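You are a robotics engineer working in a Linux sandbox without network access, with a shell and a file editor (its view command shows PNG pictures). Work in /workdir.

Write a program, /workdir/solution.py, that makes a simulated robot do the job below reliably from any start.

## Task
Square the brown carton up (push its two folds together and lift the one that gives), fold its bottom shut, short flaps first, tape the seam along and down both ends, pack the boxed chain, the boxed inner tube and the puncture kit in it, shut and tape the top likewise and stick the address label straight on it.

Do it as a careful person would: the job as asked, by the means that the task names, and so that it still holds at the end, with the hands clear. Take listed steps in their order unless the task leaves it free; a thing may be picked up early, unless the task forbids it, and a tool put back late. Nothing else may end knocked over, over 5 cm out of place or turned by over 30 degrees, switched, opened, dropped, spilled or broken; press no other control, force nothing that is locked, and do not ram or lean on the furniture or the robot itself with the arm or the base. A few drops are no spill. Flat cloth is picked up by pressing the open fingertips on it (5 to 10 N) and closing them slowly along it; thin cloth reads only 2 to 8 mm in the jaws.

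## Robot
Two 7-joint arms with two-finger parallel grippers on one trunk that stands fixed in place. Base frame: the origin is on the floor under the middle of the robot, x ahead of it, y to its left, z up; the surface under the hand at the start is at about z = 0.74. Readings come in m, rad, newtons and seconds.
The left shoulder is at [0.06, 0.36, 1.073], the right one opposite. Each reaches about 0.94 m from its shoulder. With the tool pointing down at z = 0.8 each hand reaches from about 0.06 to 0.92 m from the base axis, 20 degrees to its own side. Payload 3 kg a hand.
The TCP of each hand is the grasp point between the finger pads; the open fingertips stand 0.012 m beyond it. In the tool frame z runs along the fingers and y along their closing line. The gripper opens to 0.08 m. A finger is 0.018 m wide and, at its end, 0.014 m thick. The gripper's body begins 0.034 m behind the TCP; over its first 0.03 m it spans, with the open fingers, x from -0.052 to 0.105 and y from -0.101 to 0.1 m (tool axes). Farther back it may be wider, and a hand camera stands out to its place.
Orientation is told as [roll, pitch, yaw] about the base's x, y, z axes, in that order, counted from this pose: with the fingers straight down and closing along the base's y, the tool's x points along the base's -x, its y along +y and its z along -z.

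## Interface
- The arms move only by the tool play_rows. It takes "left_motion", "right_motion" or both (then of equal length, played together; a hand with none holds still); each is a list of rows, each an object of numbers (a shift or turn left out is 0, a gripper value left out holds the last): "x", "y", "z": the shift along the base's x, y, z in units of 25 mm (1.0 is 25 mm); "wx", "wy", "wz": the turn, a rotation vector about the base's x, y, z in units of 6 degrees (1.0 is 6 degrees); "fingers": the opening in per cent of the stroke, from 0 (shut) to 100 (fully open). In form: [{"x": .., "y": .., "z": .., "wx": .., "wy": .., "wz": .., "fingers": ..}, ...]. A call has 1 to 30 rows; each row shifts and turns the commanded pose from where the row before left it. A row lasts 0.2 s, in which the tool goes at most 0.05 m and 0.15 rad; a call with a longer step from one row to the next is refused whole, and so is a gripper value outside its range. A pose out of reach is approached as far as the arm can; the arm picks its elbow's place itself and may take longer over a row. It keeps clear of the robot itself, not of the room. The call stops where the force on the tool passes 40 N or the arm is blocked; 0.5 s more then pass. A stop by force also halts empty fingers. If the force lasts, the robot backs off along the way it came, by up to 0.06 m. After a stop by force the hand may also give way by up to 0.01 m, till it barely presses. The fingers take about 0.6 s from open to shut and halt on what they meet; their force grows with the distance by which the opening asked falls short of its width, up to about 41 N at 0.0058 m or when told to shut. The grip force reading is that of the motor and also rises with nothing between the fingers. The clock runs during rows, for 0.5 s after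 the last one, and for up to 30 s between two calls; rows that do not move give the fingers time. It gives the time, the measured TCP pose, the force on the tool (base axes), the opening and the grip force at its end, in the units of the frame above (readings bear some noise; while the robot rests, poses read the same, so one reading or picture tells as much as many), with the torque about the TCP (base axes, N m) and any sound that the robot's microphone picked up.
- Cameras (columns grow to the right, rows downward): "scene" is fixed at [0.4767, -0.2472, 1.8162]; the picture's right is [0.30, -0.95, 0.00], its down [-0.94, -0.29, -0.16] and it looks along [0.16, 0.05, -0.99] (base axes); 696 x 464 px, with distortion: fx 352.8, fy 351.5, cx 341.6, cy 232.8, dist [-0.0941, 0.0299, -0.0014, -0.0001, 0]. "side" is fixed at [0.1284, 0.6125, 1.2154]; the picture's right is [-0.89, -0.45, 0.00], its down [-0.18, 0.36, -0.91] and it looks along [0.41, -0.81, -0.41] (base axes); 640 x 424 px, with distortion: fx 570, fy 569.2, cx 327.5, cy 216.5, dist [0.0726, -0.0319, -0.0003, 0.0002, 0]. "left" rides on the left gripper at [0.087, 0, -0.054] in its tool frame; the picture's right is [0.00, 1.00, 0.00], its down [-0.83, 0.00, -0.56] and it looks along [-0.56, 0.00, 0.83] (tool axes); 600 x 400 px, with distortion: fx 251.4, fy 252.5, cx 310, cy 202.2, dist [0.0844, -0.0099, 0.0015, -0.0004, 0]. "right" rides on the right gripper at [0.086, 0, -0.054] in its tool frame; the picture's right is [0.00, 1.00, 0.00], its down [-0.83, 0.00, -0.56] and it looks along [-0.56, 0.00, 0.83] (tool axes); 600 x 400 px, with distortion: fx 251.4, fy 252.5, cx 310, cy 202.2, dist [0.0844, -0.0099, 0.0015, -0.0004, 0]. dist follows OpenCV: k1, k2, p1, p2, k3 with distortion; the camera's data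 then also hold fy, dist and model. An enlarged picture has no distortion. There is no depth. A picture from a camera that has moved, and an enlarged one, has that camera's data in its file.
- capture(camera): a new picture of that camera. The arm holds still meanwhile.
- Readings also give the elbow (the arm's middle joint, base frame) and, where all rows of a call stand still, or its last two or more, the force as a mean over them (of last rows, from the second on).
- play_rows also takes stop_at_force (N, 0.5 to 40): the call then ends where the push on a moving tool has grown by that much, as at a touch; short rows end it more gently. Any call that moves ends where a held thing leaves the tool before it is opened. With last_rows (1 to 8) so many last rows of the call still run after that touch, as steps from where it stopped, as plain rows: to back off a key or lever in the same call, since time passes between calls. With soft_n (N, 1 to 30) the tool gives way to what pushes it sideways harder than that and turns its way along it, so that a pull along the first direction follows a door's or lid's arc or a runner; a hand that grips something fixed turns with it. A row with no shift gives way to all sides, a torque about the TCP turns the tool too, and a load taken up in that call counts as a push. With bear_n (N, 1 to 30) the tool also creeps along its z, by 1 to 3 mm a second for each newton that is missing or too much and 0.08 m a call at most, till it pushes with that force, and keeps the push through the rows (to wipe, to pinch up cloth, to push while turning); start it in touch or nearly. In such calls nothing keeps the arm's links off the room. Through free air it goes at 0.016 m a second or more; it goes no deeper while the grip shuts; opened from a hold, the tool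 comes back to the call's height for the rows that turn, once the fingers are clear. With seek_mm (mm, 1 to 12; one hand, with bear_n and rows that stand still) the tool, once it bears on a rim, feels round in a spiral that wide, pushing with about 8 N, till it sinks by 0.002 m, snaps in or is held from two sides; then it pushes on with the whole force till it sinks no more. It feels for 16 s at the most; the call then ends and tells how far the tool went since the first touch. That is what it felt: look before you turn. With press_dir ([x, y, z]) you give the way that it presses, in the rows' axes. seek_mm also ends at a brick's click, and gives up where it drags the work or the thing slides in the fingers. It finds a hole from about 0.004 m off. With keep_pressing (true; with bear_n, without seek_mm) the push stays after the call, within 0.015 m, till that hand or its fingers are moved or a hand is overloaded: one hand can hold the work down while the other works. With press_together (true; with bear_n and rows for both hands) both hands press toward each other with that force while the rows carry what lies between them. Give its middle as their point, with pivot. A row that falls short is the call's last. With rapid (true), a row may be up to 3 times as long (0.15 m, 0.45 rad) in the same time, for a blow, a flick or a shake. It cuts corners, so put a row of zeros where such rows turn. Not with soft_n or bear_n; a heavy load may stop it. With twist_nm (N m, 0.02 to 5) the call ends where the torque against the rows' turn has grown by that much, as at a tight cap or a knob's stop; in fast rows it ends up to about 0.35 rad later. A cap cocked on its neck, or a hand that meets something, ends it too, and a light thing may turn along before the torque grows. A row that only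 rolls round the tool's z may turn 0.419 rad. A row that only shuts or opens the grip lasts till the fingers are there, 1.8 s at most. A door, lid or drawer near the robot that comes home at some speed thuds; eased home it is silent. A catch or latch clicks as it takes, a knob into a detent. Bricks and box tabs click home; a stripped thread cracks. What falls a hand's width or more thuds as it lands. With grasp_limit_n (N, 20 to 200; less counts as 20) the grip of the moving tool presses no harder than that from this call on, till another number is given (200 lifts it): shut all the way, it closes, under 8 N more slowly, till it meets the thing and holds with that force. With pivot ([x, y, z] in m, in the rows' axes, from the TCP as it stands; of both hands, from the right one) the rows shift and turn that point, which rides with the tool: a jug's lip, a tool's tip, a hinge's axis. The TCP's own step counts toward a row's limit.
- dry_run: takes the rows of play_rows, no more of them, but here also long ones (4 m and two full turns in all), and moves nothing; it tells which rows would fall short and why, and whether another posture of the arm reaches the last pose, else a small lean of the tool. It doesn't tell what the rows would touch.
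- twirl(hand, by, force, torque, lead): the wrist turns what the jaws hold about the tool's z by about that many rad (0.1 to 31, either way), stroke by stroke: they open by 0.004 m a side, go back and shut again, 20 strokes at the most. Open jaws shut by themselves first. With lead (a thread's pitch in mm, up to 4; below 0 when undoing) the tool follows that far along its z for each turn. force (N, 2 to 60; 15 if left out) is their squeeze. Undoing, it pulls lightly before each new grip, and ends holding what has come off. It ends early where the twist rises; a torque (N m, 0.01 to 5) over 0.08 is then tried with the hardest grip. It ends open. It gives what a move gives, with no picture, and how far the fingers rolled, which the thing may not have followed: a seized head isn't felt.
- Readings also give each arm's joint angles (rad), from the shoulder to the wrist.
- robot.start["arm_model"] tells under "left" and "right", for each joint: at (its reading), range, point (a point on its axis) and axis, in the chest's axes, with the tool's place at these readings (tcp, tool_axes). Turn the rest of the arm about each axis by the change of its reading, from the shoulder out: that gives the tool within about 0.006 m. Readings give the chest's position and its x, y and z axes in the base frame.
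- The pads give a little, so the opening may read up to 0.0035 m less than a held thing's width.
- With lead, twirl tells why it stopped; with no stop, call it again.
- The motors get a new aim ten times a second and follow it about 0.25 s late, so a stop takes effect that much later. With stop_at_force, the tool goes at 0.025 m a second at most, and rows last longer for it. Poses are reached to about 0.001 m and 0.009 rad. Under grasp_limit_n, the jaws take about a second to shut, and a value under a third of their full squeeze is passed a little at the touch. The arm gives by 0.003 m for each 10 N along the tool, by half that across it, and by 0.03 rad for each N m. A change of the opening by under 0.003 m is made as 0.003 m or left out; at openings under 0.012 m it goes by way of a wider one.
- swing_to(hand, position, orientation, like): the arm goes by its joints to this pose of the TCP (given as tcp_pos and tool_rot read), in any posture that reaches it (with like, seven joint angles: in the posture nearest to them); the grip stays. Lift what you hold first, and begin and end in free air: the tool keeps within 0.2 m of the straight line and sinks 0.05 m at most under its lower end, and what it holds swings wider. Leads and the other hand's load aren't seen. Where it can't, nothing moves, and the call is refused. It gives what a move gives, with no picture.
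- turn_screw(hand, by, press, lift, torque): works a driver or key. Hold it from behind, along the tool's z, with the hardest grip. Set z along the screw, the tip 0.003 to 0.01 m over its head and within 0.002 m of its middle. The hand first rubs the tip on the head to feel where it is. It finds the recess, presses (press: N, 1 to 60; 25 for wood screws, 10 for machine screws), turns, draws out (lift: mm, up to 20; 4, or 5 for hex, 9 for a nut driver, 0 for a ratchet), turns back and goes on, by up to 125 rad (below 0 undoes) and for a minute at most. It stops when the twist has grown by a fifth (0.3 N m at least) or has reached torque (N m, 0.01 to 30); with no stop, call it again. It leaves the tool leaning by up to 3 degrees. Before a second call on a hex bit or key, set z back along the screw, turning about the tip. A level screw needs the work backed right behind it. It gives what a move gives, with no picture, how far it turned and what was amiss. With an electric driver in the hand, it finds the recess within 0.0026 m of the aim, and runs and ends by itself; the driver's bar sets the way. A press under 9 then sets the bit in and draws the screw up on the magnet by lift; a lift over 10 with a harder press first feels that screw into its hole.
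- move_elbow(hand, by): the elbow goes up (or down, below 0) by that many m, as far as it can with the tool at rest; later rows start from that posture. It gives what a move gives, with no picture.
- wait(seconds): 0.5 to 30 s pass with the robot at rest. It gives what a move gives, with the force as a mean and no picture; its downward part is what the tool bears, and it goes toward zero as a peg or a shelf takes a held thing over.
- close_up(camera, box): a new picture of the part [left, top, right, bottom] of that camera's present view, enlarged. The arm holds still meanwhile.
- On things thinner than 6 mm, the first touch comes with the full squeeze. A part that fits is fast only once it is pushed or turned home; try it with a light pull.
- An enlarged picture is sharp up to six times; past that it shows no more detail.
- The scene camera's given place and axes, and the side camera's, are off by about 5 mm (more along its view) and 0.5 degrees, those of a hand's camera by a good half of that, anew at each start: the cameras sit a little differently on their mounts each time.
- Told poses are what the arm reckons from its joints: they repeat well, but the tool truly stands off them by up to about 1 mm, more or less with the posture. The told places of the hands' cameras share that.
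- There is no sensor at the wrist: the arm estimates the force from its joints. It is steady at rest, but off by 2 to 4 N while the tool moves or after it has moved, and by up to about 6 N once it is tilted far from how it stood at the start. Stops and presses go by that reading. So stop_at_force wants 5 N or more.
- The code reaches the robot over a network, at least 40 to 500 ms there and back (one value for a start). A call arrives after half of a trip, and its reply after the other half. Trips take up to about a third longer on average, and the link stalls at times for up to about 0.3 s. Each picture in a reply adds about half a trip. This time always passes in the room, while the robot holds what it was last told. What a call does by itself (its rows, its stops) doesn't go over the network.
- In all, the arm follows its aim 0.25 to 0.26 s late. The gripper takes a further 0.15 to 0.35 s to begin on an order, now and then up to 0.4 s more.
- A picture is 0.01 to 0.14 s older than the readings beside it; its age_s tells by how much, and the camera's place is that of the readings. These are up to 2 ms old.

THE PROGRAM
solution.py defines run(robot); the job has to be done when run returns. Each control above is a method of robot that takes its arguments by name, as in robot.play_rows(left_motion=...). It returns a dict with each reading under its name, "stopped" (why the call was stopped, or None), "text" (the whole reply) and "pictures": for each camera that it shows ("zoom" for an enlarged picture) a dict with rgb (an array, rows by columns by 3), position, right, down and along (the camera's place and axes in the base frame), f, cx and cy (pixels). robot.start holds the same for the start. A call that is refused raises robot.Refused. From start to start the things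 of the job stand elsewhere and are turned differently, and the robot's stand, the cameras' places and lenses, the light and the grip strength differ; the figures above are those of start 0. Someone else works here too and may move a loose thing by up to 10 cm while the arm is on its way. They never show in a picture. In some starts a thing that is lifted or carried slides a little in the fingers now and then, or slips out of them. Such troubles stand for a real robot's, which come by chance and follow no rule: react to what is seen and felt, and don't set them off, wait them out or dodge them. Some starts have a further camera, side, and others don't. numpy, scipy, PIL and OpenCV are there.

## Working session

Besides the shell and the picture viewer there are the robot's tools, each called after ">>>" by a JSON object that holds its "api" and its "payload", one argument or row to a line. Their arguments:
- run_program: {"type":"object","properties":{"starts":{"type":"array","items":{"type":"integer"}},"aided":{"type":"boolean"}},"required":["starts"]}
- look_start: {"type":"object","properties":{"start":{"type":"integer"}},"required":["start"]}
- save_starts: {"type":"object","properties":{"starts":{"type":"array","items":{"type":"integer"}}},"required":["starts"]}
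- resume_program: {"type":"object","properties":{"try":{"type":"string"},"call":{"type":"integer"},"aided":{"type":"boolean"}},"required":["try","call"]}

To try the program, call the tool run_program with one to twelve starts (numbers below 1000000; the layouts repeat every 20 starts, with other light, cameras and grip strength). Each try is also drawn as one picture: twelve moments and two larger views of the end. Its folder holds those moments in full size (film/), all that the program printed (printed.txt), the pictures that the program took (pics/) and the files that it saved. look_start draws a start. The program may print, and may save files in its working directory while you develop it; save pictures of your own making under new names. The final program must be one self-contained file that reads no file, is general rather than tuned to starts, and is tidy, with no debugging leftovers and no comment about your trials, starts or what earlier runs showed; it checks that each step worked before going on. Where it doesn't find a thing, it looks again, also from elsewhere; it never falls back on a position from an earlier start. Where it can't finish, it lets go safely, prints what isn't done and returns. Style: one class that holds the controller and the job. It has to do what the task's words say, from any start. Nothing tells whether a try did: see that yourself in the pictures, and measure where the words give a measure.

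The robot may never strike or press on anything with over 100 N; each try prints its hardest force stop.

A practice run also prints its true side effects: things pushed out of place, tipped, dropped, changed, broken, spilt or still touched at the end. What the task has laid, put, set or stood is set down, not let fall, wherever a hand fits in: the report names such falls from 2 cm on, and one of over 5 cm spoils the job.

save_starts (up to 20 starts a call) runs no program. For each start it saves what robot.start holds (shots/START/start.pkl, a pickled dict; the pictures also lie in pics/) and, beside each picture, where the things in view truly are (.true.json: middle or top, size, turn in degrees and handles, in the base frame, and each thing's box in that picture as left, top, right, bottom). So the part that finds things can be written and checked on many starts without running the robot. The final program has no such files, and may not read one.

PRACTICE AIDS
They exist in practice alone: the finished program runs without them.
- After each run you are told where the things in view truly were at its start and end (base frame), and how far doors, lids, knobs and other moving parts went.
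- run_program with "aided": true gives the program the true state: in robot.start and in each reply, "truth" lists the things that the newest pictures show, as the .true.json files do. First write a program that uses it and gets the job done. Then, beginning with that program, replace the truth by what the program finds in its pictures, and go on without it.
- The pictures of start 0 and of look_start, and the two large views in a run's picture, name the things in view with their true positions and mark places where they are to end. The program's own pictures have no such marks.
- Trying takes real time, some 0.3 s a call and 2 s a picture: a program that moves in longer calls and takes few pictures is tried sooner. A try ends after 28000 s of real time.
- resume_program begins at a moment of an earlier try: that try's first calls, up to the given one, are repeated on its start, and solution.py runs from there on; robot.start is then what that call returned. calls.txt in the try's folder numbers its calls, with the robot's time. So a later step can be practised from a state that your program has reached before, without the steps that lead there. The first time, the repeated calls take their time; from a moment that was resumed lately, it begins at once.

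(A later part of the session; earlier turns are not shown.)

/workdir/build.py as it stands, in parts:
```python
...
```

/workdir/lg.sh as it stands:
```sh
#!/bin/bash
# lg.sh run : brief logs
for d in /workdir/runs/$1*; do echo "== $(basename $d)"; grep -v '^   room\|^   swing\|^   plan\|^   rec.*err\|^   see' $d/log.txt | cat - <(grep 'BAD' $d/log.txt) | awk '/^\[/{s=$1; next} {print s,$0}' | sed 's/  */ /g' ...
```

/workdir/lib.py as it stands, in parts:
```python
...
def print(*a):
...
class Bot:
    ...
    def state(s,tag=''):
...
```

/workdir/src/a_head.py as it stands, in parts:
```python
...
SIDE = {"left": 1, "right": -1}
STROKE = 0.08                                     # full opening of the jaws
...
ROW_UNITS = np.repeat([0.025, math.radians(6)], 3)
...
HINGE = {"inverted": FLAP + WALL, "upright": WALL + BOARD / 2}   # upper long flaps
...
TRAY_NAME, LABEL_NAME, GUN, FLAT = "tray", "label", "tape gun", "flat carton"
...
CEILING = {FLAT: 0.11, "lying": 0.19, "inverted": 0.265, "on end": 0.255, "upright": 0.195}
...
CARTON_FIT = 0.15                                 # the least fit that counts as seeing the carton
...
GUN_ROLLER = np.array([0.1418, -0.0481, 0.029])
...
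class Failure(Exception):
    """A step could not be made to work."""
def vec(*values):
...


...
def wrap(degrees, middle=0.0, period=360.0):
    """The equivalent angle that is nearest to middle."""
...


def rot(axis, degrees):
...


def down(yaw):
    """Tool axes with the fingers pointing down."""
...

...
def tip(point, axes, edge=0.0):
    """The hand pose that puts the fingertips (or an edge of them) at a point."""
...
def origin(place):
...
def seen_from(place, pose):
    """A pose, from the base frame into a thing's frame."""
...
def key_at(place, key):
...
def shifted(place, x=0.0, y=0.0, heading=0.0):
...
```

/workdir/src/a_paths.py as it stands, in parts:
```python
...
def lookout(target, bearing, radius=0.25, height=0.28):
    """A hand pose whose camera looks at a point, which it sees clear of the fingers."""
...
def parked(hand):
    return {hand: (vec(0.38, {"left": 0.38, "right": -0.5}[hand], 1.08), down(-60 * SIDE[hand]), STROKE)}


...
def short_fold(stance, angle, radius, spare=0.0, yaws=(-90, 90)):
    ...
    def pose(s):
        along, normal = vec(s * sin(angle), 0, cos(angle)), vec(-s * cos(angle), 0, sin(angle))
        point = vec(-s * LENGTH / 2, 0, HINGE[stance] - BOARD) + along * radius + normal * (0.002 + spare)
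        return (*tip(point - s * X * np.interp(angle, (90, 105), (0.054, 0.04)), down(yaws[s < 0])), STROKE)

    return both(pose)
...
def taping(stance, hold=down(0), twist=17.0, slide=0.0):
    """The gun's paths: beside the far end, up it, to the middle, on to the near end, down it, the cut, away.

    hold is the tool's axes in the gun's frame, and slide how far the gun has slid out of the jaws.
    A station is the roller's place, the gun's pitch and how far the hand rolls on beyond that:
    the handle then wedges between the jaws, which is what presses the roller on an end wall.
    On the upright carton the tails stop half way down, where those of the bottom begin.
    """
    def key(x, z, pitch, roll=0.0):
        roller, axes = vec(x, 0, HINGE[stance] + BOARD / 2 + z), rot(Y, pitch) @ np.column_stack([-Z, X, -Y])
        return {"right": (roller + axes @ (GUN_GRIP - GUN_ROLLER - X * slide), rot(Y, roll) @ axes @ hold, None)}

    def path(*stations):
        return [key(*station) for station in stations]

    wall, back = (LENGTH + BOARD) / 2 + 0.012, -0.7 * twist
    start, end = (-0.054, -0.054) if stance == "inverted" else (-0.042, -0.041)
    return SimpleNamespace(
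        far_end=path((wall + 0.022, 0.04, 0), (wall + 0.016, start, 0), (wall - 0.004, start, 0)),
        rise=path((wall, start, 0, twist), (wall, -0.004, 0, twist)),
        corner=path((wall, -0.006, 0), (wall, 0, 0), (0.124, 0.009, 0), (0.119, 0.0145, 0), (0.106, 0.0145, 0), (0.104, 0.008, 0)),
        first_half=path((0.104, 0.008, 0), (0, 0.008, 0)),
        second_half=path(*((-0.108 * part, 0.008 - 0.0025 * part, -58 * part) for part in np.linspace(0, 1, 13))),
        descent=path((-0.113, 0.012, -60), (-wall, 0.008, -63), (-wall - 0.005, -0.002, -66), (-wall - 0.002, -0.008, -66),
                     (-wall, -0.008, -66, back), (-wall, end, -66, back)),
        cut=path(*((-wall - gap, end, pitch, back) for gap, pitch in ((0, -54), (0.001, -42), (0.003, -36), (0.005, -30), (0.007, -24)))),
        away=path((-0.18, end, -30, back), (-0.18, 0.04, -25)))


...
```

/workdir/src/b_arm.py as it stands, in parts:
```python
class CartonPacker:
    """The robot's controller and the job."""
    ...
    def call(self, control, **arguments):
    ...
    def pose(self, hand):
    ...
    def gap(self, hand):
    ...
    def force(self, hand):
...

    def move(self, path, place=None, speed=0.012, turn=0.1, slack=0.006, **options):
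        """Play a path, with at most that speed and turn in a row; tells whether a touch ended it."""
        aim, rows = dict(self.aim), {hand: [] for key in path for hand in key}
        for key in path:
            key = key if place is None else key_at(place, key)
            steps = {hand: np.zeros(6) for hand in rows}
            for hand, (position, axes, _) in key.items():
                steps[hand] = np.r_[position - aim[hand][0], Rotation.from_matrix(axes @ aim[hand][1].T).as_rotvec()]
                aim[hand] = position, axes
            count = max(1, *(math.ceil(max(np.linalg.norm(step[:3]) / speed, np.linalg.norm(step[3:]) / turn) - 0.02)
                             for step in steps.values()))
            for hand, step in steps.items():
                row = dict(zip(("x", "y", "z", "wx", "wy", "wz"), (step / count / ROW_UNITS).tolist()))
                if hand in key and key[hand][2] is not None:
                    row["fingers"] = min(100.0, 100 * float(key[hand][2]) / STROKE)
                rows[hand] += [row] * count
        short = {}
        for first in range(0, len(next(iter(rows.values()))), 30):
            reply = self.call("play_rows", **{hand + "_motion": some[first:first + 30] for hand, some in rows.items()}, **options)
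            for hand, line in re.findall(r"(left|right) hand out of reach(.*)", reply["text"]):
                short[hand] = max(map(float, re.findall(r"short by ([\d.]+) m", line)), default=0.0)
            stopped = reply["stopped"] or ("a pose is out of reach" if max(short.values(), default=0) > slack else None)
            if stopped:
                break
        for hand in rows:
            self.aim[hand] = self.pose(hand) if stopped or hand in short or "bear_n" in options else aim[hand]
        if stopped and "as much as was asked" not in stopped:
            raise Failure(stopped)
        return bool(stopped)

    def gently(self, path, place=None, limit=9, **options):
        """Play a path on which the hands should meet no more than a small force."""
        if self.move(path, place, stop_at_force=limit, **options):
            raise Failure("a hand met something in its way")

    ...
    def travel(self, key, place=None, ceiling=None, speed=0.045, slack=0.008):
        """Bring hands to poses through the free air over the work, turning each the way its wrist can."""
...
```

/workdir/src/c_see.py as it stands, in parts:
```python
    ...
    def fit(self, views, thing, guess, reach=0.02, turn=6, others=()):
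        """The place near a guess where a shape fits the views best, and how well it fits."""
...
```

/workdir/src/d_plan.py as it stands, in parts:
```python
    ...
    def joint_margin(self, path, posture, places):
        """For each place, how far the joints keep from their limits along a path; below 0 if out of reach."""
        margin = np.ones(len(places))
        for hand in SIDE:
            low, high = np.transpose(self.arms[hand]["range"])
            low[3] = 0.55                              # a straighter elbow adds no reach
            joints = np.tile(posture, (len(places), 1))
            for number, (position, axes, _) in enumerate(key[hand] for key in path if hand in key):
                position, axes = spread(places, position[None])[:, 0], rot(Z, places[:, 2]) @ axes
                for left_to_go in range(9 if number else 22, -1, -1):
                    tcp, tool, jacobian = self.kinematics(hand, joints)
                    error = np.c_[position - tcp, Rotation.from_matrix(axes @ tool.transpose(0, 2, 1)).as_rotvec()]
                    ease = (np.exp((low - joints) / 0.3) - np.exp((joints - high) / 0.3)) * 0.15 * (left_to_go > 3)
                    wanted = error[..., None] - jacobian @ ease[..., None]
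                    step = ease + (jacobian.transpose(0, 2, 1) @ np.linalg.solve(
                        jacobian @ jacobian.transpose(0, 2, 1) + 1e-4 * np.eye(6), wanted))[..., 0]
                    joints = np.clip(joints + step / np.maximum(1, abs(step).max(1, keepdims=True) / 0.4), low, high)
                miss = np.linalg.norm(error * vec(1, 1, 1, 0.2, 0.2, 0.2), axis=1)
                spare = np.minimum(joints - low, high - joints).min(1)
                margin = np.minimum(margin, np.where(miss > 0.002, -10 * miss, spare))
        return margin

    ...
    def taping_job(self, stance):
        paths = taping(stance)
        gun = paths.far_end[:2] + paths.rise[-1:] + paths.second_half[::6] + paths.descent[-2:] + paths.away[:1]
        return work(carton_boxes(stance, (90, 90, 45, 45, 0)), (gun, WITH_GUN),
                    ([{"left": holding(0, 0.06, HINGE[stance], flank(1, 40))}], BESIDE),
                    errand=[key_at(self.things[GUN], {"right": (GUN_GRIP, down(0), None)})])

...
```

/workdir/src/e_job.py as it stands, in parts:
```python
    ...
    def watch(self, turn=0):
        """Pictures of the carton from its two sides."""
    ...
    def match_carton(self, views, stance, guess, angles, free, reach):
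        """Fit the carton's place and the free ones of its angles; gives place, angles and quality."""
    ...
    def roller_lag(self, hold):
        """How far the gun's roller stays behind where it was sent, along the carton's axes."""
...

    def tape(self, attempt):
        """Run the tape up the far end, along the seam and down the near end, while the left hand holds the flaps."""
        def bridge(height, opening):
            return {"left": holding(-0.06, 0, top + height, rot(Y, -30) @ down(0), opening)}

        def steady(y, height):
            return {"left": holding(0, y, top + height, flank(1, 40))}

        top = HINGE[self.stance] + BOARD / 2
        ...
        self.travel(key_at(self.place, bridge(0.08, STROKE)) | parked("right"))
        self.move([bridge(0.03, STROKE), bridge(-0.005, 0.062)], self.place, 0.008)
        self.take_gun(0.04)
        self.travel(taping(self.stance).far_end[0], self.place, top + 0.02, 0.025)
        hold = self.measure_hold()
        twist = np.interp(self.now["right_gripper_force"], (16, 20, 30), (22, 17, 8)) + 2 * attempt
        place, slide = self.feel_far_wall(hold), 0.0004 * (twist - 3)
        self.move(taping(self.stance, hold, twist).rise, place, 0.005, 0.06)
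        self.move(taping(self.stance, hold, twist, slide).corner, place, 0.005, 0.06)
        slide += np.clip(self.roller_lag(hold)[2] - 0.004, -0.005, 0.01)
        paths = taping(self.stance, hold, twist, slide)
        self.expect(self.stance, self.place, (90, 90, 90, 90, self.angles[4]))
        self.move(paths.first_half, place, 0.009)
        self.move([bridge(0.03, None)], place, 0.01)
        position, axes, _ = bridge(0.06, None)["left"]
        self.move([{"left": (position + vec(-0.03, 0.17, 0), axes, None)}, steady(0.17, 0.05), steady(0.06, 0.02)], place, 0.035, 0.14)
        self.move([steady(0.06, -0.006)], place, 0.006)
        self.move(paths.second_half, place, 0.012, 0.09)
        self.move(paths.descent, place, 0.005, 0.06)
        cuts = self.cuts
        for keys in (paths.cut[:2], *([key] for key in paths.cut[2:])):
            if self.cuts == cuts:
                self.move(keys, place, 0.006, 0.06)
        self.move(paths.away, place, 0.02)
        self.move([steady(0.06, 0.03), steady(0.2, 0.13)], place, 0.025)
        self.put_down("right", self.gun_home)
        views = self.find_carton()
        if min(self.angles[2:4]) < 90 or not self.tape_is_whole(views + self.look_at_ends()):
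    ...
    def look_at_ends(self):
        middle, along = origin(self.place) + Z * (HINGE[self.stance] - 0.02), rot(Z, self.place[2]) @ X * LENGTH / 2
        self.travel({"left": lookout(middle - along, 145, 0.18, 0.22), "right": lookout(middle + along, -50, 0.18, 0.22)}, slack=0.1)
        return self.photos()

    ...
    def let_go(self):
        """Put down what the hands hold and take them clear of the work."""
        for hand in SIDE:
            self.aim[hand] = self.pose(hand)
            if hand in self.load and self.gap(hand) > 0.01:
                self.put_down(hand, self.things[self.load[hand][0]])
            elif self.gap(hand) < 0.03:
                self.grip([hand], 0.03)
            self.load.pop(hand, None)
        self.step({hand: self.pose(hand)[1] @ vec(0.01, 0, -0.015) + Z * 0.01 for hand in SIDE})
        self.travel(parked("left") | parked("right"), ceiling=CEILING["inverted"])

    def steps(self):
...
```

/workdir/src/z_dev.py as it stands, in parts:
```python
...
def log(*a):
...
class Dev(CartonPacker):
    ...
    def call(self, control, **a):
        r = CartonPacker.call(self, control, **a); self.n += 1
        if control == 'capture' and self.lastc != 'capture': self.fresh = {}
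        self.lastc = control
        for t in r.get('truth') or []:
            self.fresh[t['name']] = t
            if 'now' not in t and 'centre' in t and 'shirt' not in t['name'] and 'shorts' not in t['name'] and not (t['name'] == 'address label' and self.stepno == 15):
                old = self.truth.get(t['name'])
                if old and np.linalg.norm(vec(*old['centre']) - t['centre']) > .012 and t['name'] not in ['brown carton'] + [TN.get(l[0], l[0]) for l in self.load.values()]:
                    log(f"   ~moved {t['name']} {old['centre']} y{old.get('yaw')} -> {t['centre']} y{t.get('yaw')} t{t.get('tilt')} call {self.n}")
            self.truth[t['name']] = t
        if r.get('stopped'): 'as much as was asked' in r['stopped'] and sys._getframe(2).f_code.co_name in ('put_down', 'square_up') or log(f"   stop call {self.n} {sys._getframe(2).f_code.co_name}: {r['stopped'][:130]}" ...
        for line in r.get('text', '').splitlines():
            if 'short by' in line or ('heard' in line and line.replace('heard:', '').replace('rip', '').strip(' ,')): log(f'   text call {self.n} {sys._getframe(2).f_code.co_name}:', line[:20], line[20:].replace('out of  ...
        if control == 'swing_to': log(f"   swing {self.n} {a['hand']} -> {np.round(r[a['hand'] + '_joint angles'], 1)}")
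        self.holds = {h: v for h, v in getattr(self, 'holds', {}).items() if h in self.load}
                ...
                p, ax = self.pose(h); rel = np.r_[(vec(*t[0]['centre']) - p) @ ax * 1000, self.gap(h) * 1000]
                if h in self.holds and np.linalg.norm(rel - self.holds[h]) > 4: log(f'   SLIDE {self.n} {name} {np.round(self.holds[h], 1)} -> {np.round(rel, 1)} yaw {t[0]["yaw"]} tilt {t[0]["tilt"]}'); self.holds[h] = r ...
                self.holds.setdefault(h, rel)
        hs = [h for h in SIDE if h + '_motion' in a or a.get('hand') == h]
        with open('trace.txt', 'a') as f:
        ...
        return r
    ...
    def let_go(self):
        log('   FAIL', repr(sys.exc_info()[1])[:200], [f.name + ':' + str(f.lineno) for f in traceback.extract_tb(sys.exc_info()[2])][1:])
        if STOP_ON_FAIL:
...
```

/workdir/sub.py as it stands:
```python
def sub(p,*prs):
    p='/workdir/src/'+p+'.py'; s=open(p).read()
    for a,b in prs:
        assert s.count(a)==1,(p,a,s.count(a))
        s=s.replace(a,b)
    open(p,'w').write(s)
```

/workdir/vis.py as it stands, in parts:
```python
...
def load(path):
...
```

```bash
cd /workdir
python3 - <<'E'
s=open('src/b_arm.py').read()
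a=s.index('    def move(self'); b=s.index('    def gently(')
s=s[:a]+'''    def plan_rows(self, path, speed, turn):
        """Cut a path into rows: (the number of its key, the row for each hand, the poses after it)."""
        rows, aim, hands = [], dict(self.aim), {hand for key in path for hand in key}
        for number, key in enumerate(path):
            steps = {hand: np.zeros(6) for hand in hands}
            for hand, (position, axes, _) in key.items():
                steps[hand] = np.r_[position - aim[hand][0], Rotation.from_matrix(axes @ aim[hand][1].T).as_rotvec()]
            length = max(max(np.linalg.norm(step[:3]) / speed, np.linalg.norm(step[3:]) / turn) for step in steps.values())
            count, row = max(1, math.ceil(length - 0.02)), {}
            for hand, step in steps.items():
                row[hand] = dict(zip(("x", "y", "z", "wx", "wy", "wz"), (step / count / ROW_UNITS).tolist()))
                if hand in key and key[hand][2] is not None:
                    row[hand]["fingers"] = min(100.0, 100 * float(key[hand][2]) / STROKE)
            for _ in range(count):
                aim = aim | {hand: (aim[hand][0] + step[:3] / count, Rotation.from_rotvec(step[3:] / count).as_matrix() @ aim[hand][1])
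                             for hand, step in steps.items()}
                rows.append((number, row, aim))
        return rows

    def move(self, path, place=None, speed=0.012, turn=0.1, slack=0.006, **options):
        """Play a path, with at most that speed and turn in a row; tells whether a touch ended it.

        Where a hand falls short by no more than slack, the path goes on from there.
        """
        path = [key if place is None else key_at(place, key) for key in path]
        rows, again = self.plan_rows(path, speed, turn), False
        while rows:
            some, rows = rows[:30], rows[30:]
            reply = self.call("play_rows", **{hand + "_motion": [row[hand] for _, row, _ in some] for hand in some[0][1]}, **options)
            short = {hand: (int(row), float(by)) for hand, row, by in
                     re.findall(r"(left|right) hand out of reach.*row (\\d+):.*short by ([\\d.]+) m", reply["text"])}
            number, row, self.aim = some[max((row for row, _ in short.values()), default=len(some)) - 1]
            self.aim = self.aim | {hand: self.pose(hand) for hand in row if reply["stopped"] or hand in short or "bear_n" in options}
            if reply["stopped"]:
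                if "as much as was asked" in reply["stopped"]:
                    return True
                raise Failure(reply["stopped"])
            if any(by > slack for _, by in short.values()):
                raise Failure("a pose is out of reach")
            if short:
                again = number > 0 or not again
                path = path[number + (not again):]
                rows = self.plan_rows(path, speed, turn)
        return False

'''+s[b:]
open('src/b_arm.py','w').write(s)
from sub import sub
sub('a_paths',('''        return (*tip(point - s * X * np.interp(angle, (90, 105), (0.054, 0.04)), down(yaws[s < 0])), STROKE)
''','''        lean, finger = rot(Y, -s * 6), np.interp(angle, (90, 105), (0.054, 0.04))
        return (*tip(point - lean @ X * s * finger, lean @ down(yaws[s < 0])), STROKE)
'''),
('''        descent=path((-0.113, 0.012, -60), (-wall, 0.008, -63), (-wall - 0.005, -0.002, -66), (-wall - 0.002, -0.008, -66),
                     (-wall, -0.008, -66, back), (-wall, end, -66, back)),
''','''        rounding=path((-0.111, 0.015, -59), (-0.127, 0.014, -62), (-0.136, 0.004, -66), (-0.136, -0.007, -66)),
        descent=path((-wall, -0.007, -66, back), (-wall, end, -66, back)),
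'''),
("The gun's paths: beside the far end, up it, to the middle, on to the near end, down it, the cut, away.","The gun's paths: up the far end, over its edge, along the seam, round and down the near end, the cut, away."),
('{"left": 0.38, "right": -0.5}[hand]','{"left": 0.38, "right": -0.6}[hand]'))
sub('d_plan',("paths.descent[-2:]","paths.descent"),
("            low[3] = 0.55                              # a straighter elbow adds no reach\n","            low[3] = 0.55                              # a straighter elbow adds no reach\n            low[5] += 0.15                             # the arm does not swing its elbow to spare this joint\n"))
sub('e_job',('''        self.move(paths.descent, place, 0.005, 0.06)
''','''        place = self.round_near_edge(paths.rounding, place, hold)
        self.move(paths.descent, place, 0.005, 0.06)
'''),
('''    def tape(self, attempt):''','''    def round_near_edge(self, path, place, hold):
        """Bring the roller round the near edge, farther out if it hangs on it; gives the carton's place as felt."""
        for _ in range(3):
            self.move(path, place, 0.006, 0.06)
            if self.roller_lag(hold)[2] < 0.002:
                return place
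            place = shifted(place, -0.006)
        raise Failure("the gun hangs on the near edge")

    def tape(self, attempt):'''),
('''        self.move(taping(self.stance, hold, twist, slide).corner, place, 0.005, 0.06)
''','''        place = shifted(place, -0.002)
        self.move(taping(self.stance, hold, twist, slide).corner, place, 0.005, 0.06)
'''),
('''        self.step({hand: self.pose(hand)[1] @ vec(0.01, 0, -0.015) + Z * 0.01 for hand in SIDE})
        self.travel(parked("left") | parked("right"), ceiling=CEILING["inverted"])
''','''        self.step({hand: self.pose(hand)[1] @ vec(0.01, 0, -0.015) + Z * 0.01 for hand in SIDE}, slack=0.1)
        self.travel(parked("left") | parked("right"), ceiling=CEILING["inverted"], slack=0.1)
'''),
('lookout(middle + along, -50, 0.18, 0.22)','lookout(middle + along, -55, 0.16, 0.17)'))
sub('z_dev',("        hs = [h for h in SIDE","""        T = {t['name']: t for t in r.get('truth') or []}; g = T.get('red tape gun'); c = T.get('brown carton')
        if g and c and self.stepno in (5, 14) and 'right_motion' in a and 'right' in self.load and g['tilt'] > 60 and self.stance in HINGE:
            hd = wrap(c['yaw'], self.place[2], 180); n = rot(Z, hd) @ Y; m = vec(*c['centre']); m = m + n * .077 * np.sign((origin(self.place) - m) @ n); pl = vec(*m[:2], hd)
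            cc, hh = (seen_from(pl, (vec(*q), EYE))[0] for q in (g['centre'], g['handles'][0])); tcp = seen_from(pl, self.pose('right'))
            d = tcp[1] @ -X; tw = np.degrees(np.arcsin(np.clip((self.gap('right') - .022) / .0215, 0, 1))) * np.sign((vec(*g['centre']) - self.pose('right')[0]) @ self.pose('right')[1][:, 1] - .0172)
            pit = np.degrees(np.arctan2(-d[0], -d[2])) - tw; ro = cc + rot(Y, pit) @ np.column_stack([-Z, X, -Y]) @ vec(*GUN_ROLLER[:2], 0) - Z * (HINGE[self.stance] + .002)
            log(f"   gun {self.n} {np.round(ro * 1000).astype(int)[::2]} p{pit:.0f} tw{tw:.0f} F{np.round(self.force('right') @ rot(Z, hd))[::2]} L{self.force('left')[2]:.0f}", ''.join(l[7:] for l in r['text'].splitlines() if 'heard' in l))
        hs = [h for h in SIDE"""),
("if h in self.holds and np.linalg.norm(rel - self.holds[h]) > 4:","if h in self.holds and np.linalg.norm(rel - self.holds[h]) > (4 if name != GUN else 25):"),
("if 'short by' in line or ('heard' in line and line.replace('heard:', '').replace('rip', '').strip(' ,')): log(f'   text call {self.n} {sys._getframe(2).f_code.co_name}:', line[:20], line[20:].replace('out of reach, approached as far as the arm can', '')[-150:])",
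 "if 'short by' in line or ('heard' in line and line.replace('heard:', '').replace('rip', '').replace('snap', '').strip(' ,')): log(f'   text {self.n} {sys._getframe(2).f_code.co_name}:', re.sub(r'hand out of reach.*\\((row)', r'\\1', line)[-110:])"),
("log('   FAIL', repr(sys.exc_info()[1])[:200]","log('   FAIL', str(sys.exc_info()[1])[:90]"))
E
grep -v '^   see\|^   gun' lg.sh >/dev/null; sed -i 's/\^   see/^   see\\|^      former\\|^   gun\\|^   lag\\|^   sag/' lg.sh; ls runs/*/view_*.pkl | wc -l; ls runs/*/rec_*.pkl | wc -l
```

```text
191
114
```

```bash
cd /workdir && cat > vstat.py <<'E'
import re,glob,sys,numpy as np,collections
D=collections.defaultdict(list); R=collections.defaultdict(list)
for f in sorted(glob.glob(f'runs/{sys.argv[1]}*/log.txt')):
    st=0
    for l in open(f):
        m=re.match(r'\[(\d+)\]',l)
        if m: st=int(m[1])
        m=re.search(r'see\[\d+\] (\w+(?: end)?) .*q([\d.]+) dguess \[(.*?)\] \| err \[(.*?)\]',l)
        if m: D[st,m[1]].append([float(m[2]),*map(float,m[4].split()),*map(float,m[3].split())])
        m=re.search(r'rec\[\d+\] (.*?) \(.*q([\d.]+) err \[(.*?)\]',l)
        if m: R[m[1]].append([float(m[2]),*map(float,m[3].split())])
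np.set_printoptions(precision=1,suppress=True)
for k,v in sorted(D.items()):
    v=np.array(v); print(k,len(v),f'q {v[:,0].min():.2f} {np.median(v[:,0]):.2f}','mean',v[:,1:4].mean(0),'max',abs(v[:,1:4]).max(0),'dguess max',abs(v[:,4:]).max(0))
for k,v in R.items():
    v=np.array(v); print(k,len(v),f'q {v[:,0].min():.2f} {np.median(v[:,0]):.2f}','mean',v[:,1:4].mean(0),'max',abs(v[:,1:4]).max(0))
E
python3 vstat.py 058; python3 - <<'E'
import pickle,glob
from types import SimpleNamespace
d=pickle.load(open('/workdir/runs/058_start2/view_351.pkl','rb')); print(d[1:6])
E
python3 vv.py v/a.png 1 runs/058_start2/view_351.pkl runs/058_start1/view_137.pkl
```

```text
(1, 'lying') 8 q 0.25 0.31 mean [-0.1  0.4 -0.1] max [1.5 5.6 0.6] dguess max [4. 8. 1.]
(2, 'inverted') 9 q 0.10 0.29 mean [-0.4  4.   0.4] max [ 1.3 30.   2. ] dguess max [ 4. 14.  6.]
(2, 'lying') 1 q 0.22 0.22 mean [-2.   2.1  0.7] max [2.  2.1 0.7] dguess max [6. 0. 1.]
(3, 'inverted') 8 q 0.27 0.29 mean [-1.  -0.   0.9] max [2.8 1.5 2.3] dguess max [2. 3. 2.]
(4, 'inverted') 16 q 0.27 0.30 mean [-0.1  0.3 -0.8] max [1.4 2.4 3. ] dguess max [6. 6. 3.]
(5, 'inverted') 13 q 0.16 0.28 mean [-4.1  1.  -0.7] max [32.6  4.2  2.6] dguess max [18. 13. 10.]
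(6, 'inverted') 1 q 0.30 0.30 mean [-1.2 -1.2 -1.3] max [1.2 1.2 1.3] dguess max [1. 1. 0.]
(6, 'on end') 4 q 0.28 0.29 mean [-0.1  3.1  0.5] max [0.4 3.9 0.6] dguess max [1. 3. 1.]
(7, 'upright') 4 q 0.25 0.30 mean [0.1 0.1 0.6] max [0.7 0.8 1.2] dguess max [5. 1. 1.]
(8, 'upright') 4 q 0.33 0.35 mean [-0.7  0.  -0.1] max [1.5 0.5 0.5] dguess max [3. 1. 0.]
(9, 'upright') 8 q 0.34 0.35 mean [ 0.1  0.  -0.1] max [2.2 1.2 1. ] dguess max [3. 6. 3.]
(10, 'upright') 4 q 0.33 0.34 mean [-0.2  0.   0.1] max [2.5 1.2 0.6] dguess max [1. 0. 0.]
(11, 'upright') 4 q 0.32 0.34 mean [-1.2  0.   0. ] max [1.8 1.2 0.5] dguess max [4. 1. 0.]
(12, 'upright') 6 q 0.36 0.36 mean [-0.4 -0.2 -0.2] max [0.8 0.7 1. ] dguess max [4. 1. 1.]
(13, 'upright') 4 q 0.35 0.38 mean [ 0.2 -0.3  0. ] max [0.4 1.2 0.6] dguess max [ 4. 14.  1.]
(14, 'upright') 8 q 0.25 0.32 mean [-2.7 -0.7 -0.2] max [22.1  3.   0.9] dguess max [21.  5.  8.]
(16, 'upright') 3 q 0.34 0.34 mean [ 0.2  0.4 -0.5] max [0.7 1.8 1.1] dguess max [6. 2. 1.]
tape gun 25 q 0.53 0.56 mean [ 0.1 -0.4 -0.5] max [1.3 1.9 1.2]
flat carton 12 q 0.29 0.30 mean [-1.2  1.4 -0.3] max [3.2 4.5 1. ]
puncture kit 4 q 0.39 0.47 mean [-1.4 -0.3  0.3] max [3.1 0.7 1.3]
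boxed inner tube 4 q 0.60 0.62 mean [0.6 0.6 0.1] max [1.  0.8 0.3]
boxed chain 4 q 0.58 0.64 mean [0.4 0.5 0.1] max [0.8 1.1 0.4]
label 3 q 0.57 0.64 mean [-0.2  0.8 -0.1] max [1.3 1.6 0.7]
('upright', array([ 0.5954    , -0.1525    , -0.70610922]), array([90.        , 90.        , 90.        , 90.        ,  0.42857143]), (), (array([ 0.6305, -0.145 ,  7.    ]), array([90. , 90. , 90.1, 90.3, -1.7])))
```

View /workdir/v/a.png

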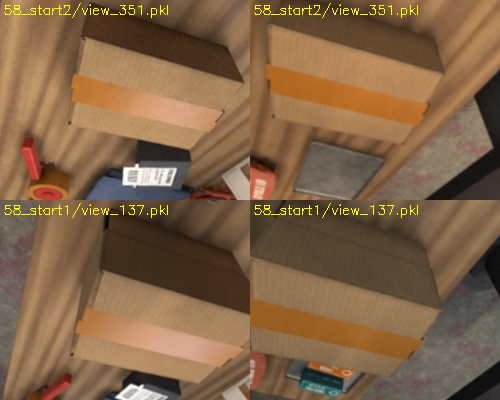

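```bash
cd /workdir && python3 - <<'E'
from sub import sub
sub('e_job',('''            views = self.watch(turn)
            for reach in (0.018, 0.13):
                fits = [(state[0], *self.match_carton(views, *state, free, reach)) for state in states]
                *state, quality = max(fits, key=lambda fit: fit[3])
                if quality > CARTON_FIT:
                    self.stance, self.place, self.angles, self.former = *state, None
                    return views
''','''            views, fits = self.watch(turn), []
            for reach in (0.018, 0.13):
                fits += [(state[0], *self.match_carton(views, *state, free, reach)) for state in states]
                stance, place, angles, quality = max(fits, key=lambda fit: fit[3])
                if quality > 1.3 * CARTON_FIT and (abs(place - self.place) < (0.009, 0.009, 4)).all():
                    break
            if quality > CARTON_FIT:
                self.stance, self.place, self.angles, self.former = stance, place, angles, None
                return views
'''))
sub('a_head',("CARTON_FIT = 0.15 ","CARTON_FIT = 0.18 "))
E
cat > off.py <<'E'
import pickle,glob,sys,time
exec(''.join(open(f'/workdir/src/{n}.py').read() for n in('a_head','a_paths','b_arm','c_see','d_plan','e_job')))
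P=CartonPacker.__new__(CartonPacker)
np.set_printoptions(precision=1,suppress=True,linewidth=200)
E
cat > vt1.py <<'E'
from off import *
rng=np.random.default_rng(int(sys.argv[1])); F=sorted(glob.glob('runs/058*/view_*.pkl')); F=[f for f in F if 'view_351' in f or '1/view_137' in f]+list(rng.choice(F,16,replace=False))
for f in F:
    views,stance,guess,angles,free,tr,P.things,P.clutter=pickle.load(open(f,'rb'))
    if not tr: continue
    g=tr[0]+rng.uniform(-1,1,3)*(.08,.08,20); t0=time.time()
    p,a,q=P.match_carton(views,stance,g,angles,free,.13)
    print(f[5:],stance,angles.astype(int),f'q{q:.2f}',(p-tr[0])*(1000,1000,1),f'{time.time()-t0:.0f}s',flush=True)
E
(OMP_NUM_THREADS=1 python3 vt1.py 1 > /tmp/a1 & OMP_NUM_THREADS=1 python3 vt1.py 2 > /tmp/a2; wait); cat /tmp/a1 /tmp/a2 | awk '{print}' | cut -c5-
```

```text
start1/view_137.pkl inverted [90 90 90 90  0] q0.29 [-0.1  2.5 -1.3] 4s
start2/view_351.pkl upright [90 90 90 90  0] q0.33 [-0.2 -0.4 -0.2] 3s
start6/view_094.pkl inverted [92 92 51 51  0] q0.37 [ 0.1  0.4 -0.9] 6s
start1/view_147.pkl inverted [90 90 90 90  0] q0.28 [-0.   2.1 -1.5] 3s
start2/view_275.pkl upright [ 80  80 -79 -79   0] q0.37 [-0.2 -0.  -0. ] 6s
start2/view_232.pkl upright [  0   0 -79 -79   0] q0.36 [-1.1  0.5 -0.4] 4s
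start8/view_046.pkl inverted [0 0 0 0 0] q0.29 [-0.6  0.6 -0.9] 7s
start8/view_117.pkl inverted [90 90 90 90 -1] q0.27 [ 0.8  0.5 -0.9] 5s
start5/view_145.pkl inverted [90 90 90 90  0] q0.30 [-1.3 -1.4 -1.3] 4s
start5/view_310.pkl upright [90 90 90 90  2] q0.31 [-0.4 -0.9 -0.4] 4s
start0/view_076.pkl inverted [89 89  0  0  0] q0.28 [ 0.3  0.2 -1.6] 6s
start8/view_235.pkl upright [ 80  80 -78 -76   3] q0.37 [ 0.   0.5 -0.9] 7s
start2/view_208.pkl upright [  0   0 -79 -79   0] q0.36 [-1.1  0.5 -0.4] 4s
start8/view_331.pkl upright [90 90 90 90  3] q0.34 [ 0.3  1.6 -1.3] 3s
start3/view_105.pkl inverted [92 92  0  0  0] q0.31 [0.4 0.  2. ] 8s
start3/view_184.pkl on end [90 90 90 90  0] q0.28 [0.1 2.8 0.5] 4s
start2/view_187.pkl upright [0 0 0 0 0] q0.25 [0.3 0.4 1. ] 5s
start6/view_138.pkl inverted [90 90 90 90  0] q0.32 [-0.2  0.6 -0.8] 3s
start1/view_137.pkl inverted [90 90 90 90  0] q0.29 [-0.1  3.  -1.3] 5s
start2/view_351.pkl upright [90 90 90 90  0] q0.33 [-0.3 -0.1 -0.1] 4s
start4/view_066.pkl inverted [92 92  0  0 -2] q0.31 [-1.1  0.5  1.4] 8s
start5/view_229.pkl upright [  0   0 -78 -78   2] q0.34 [-0.7 -0.9  0.4] 3s
start8/view_248.pkl upright [88 88 37 37  3] q0.39 [ 0.2 -0.3 -0.3] 5s
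start1/view_065.pkl inverted [0 0 0 0 0] q0.29 [-0.8  2.4 -0.6] 5s
start6/view_052.pkl lying [ 0  0  0  0 -9] q0.33 [-0.1 -1.5 -0.3] 6s
start8/view_077.pkl inverted [92 92 51 51 -1] q0.31 [-0.8  0.8 -0.6] 6s
start5/view_188.pkl upright [  0   0 -78 -78   2] q0.35 [-0.2  0.2  0.4] 5s
start5/view_255.pkl upright [ 80  80 -78 -78   2] q0.38 [-0.3  0.  -0.1] 7s
start2/view_176.pkl on end [90 90 90 90  0] q0.30 [-0.1  3.2  0.6] 5s
start2/view_069.pkl inverted [89 89  0  0  0] q0.29 [ 0.2  1.3 -2. ] 4s
start3/view_117.pkl inverted [88 89  0  0  0] q0.30 [-0.7 -0.4 -0.4] 4s
start2/view_232.pkl upright [  0   0 -79 -79   0] q0.37 [-1.3  0.3 -0.5] 4s
start0/view_124.pkl inverted [90 90 90 90  0] q0.31 [ 0.7  0.2 -0.4] 3s
start1/view_086.pkl inverted [89 89  0  0  0] q0.28 [-0.2  2.6 -2.2] 4s
start3/view_063.pkl lying [ 0  0  0  0 -9] q0.25 [-0.2  1.1 -0.4] 5s
start2/view_293.pkl upright [ 80  80 -79 -79   0] q0.37 [0.5 0.2 0.7] 5s
```

```bash
cd /workdir && python3 build.py dev ov=0 stop=0
```

```text
1695 lines
```

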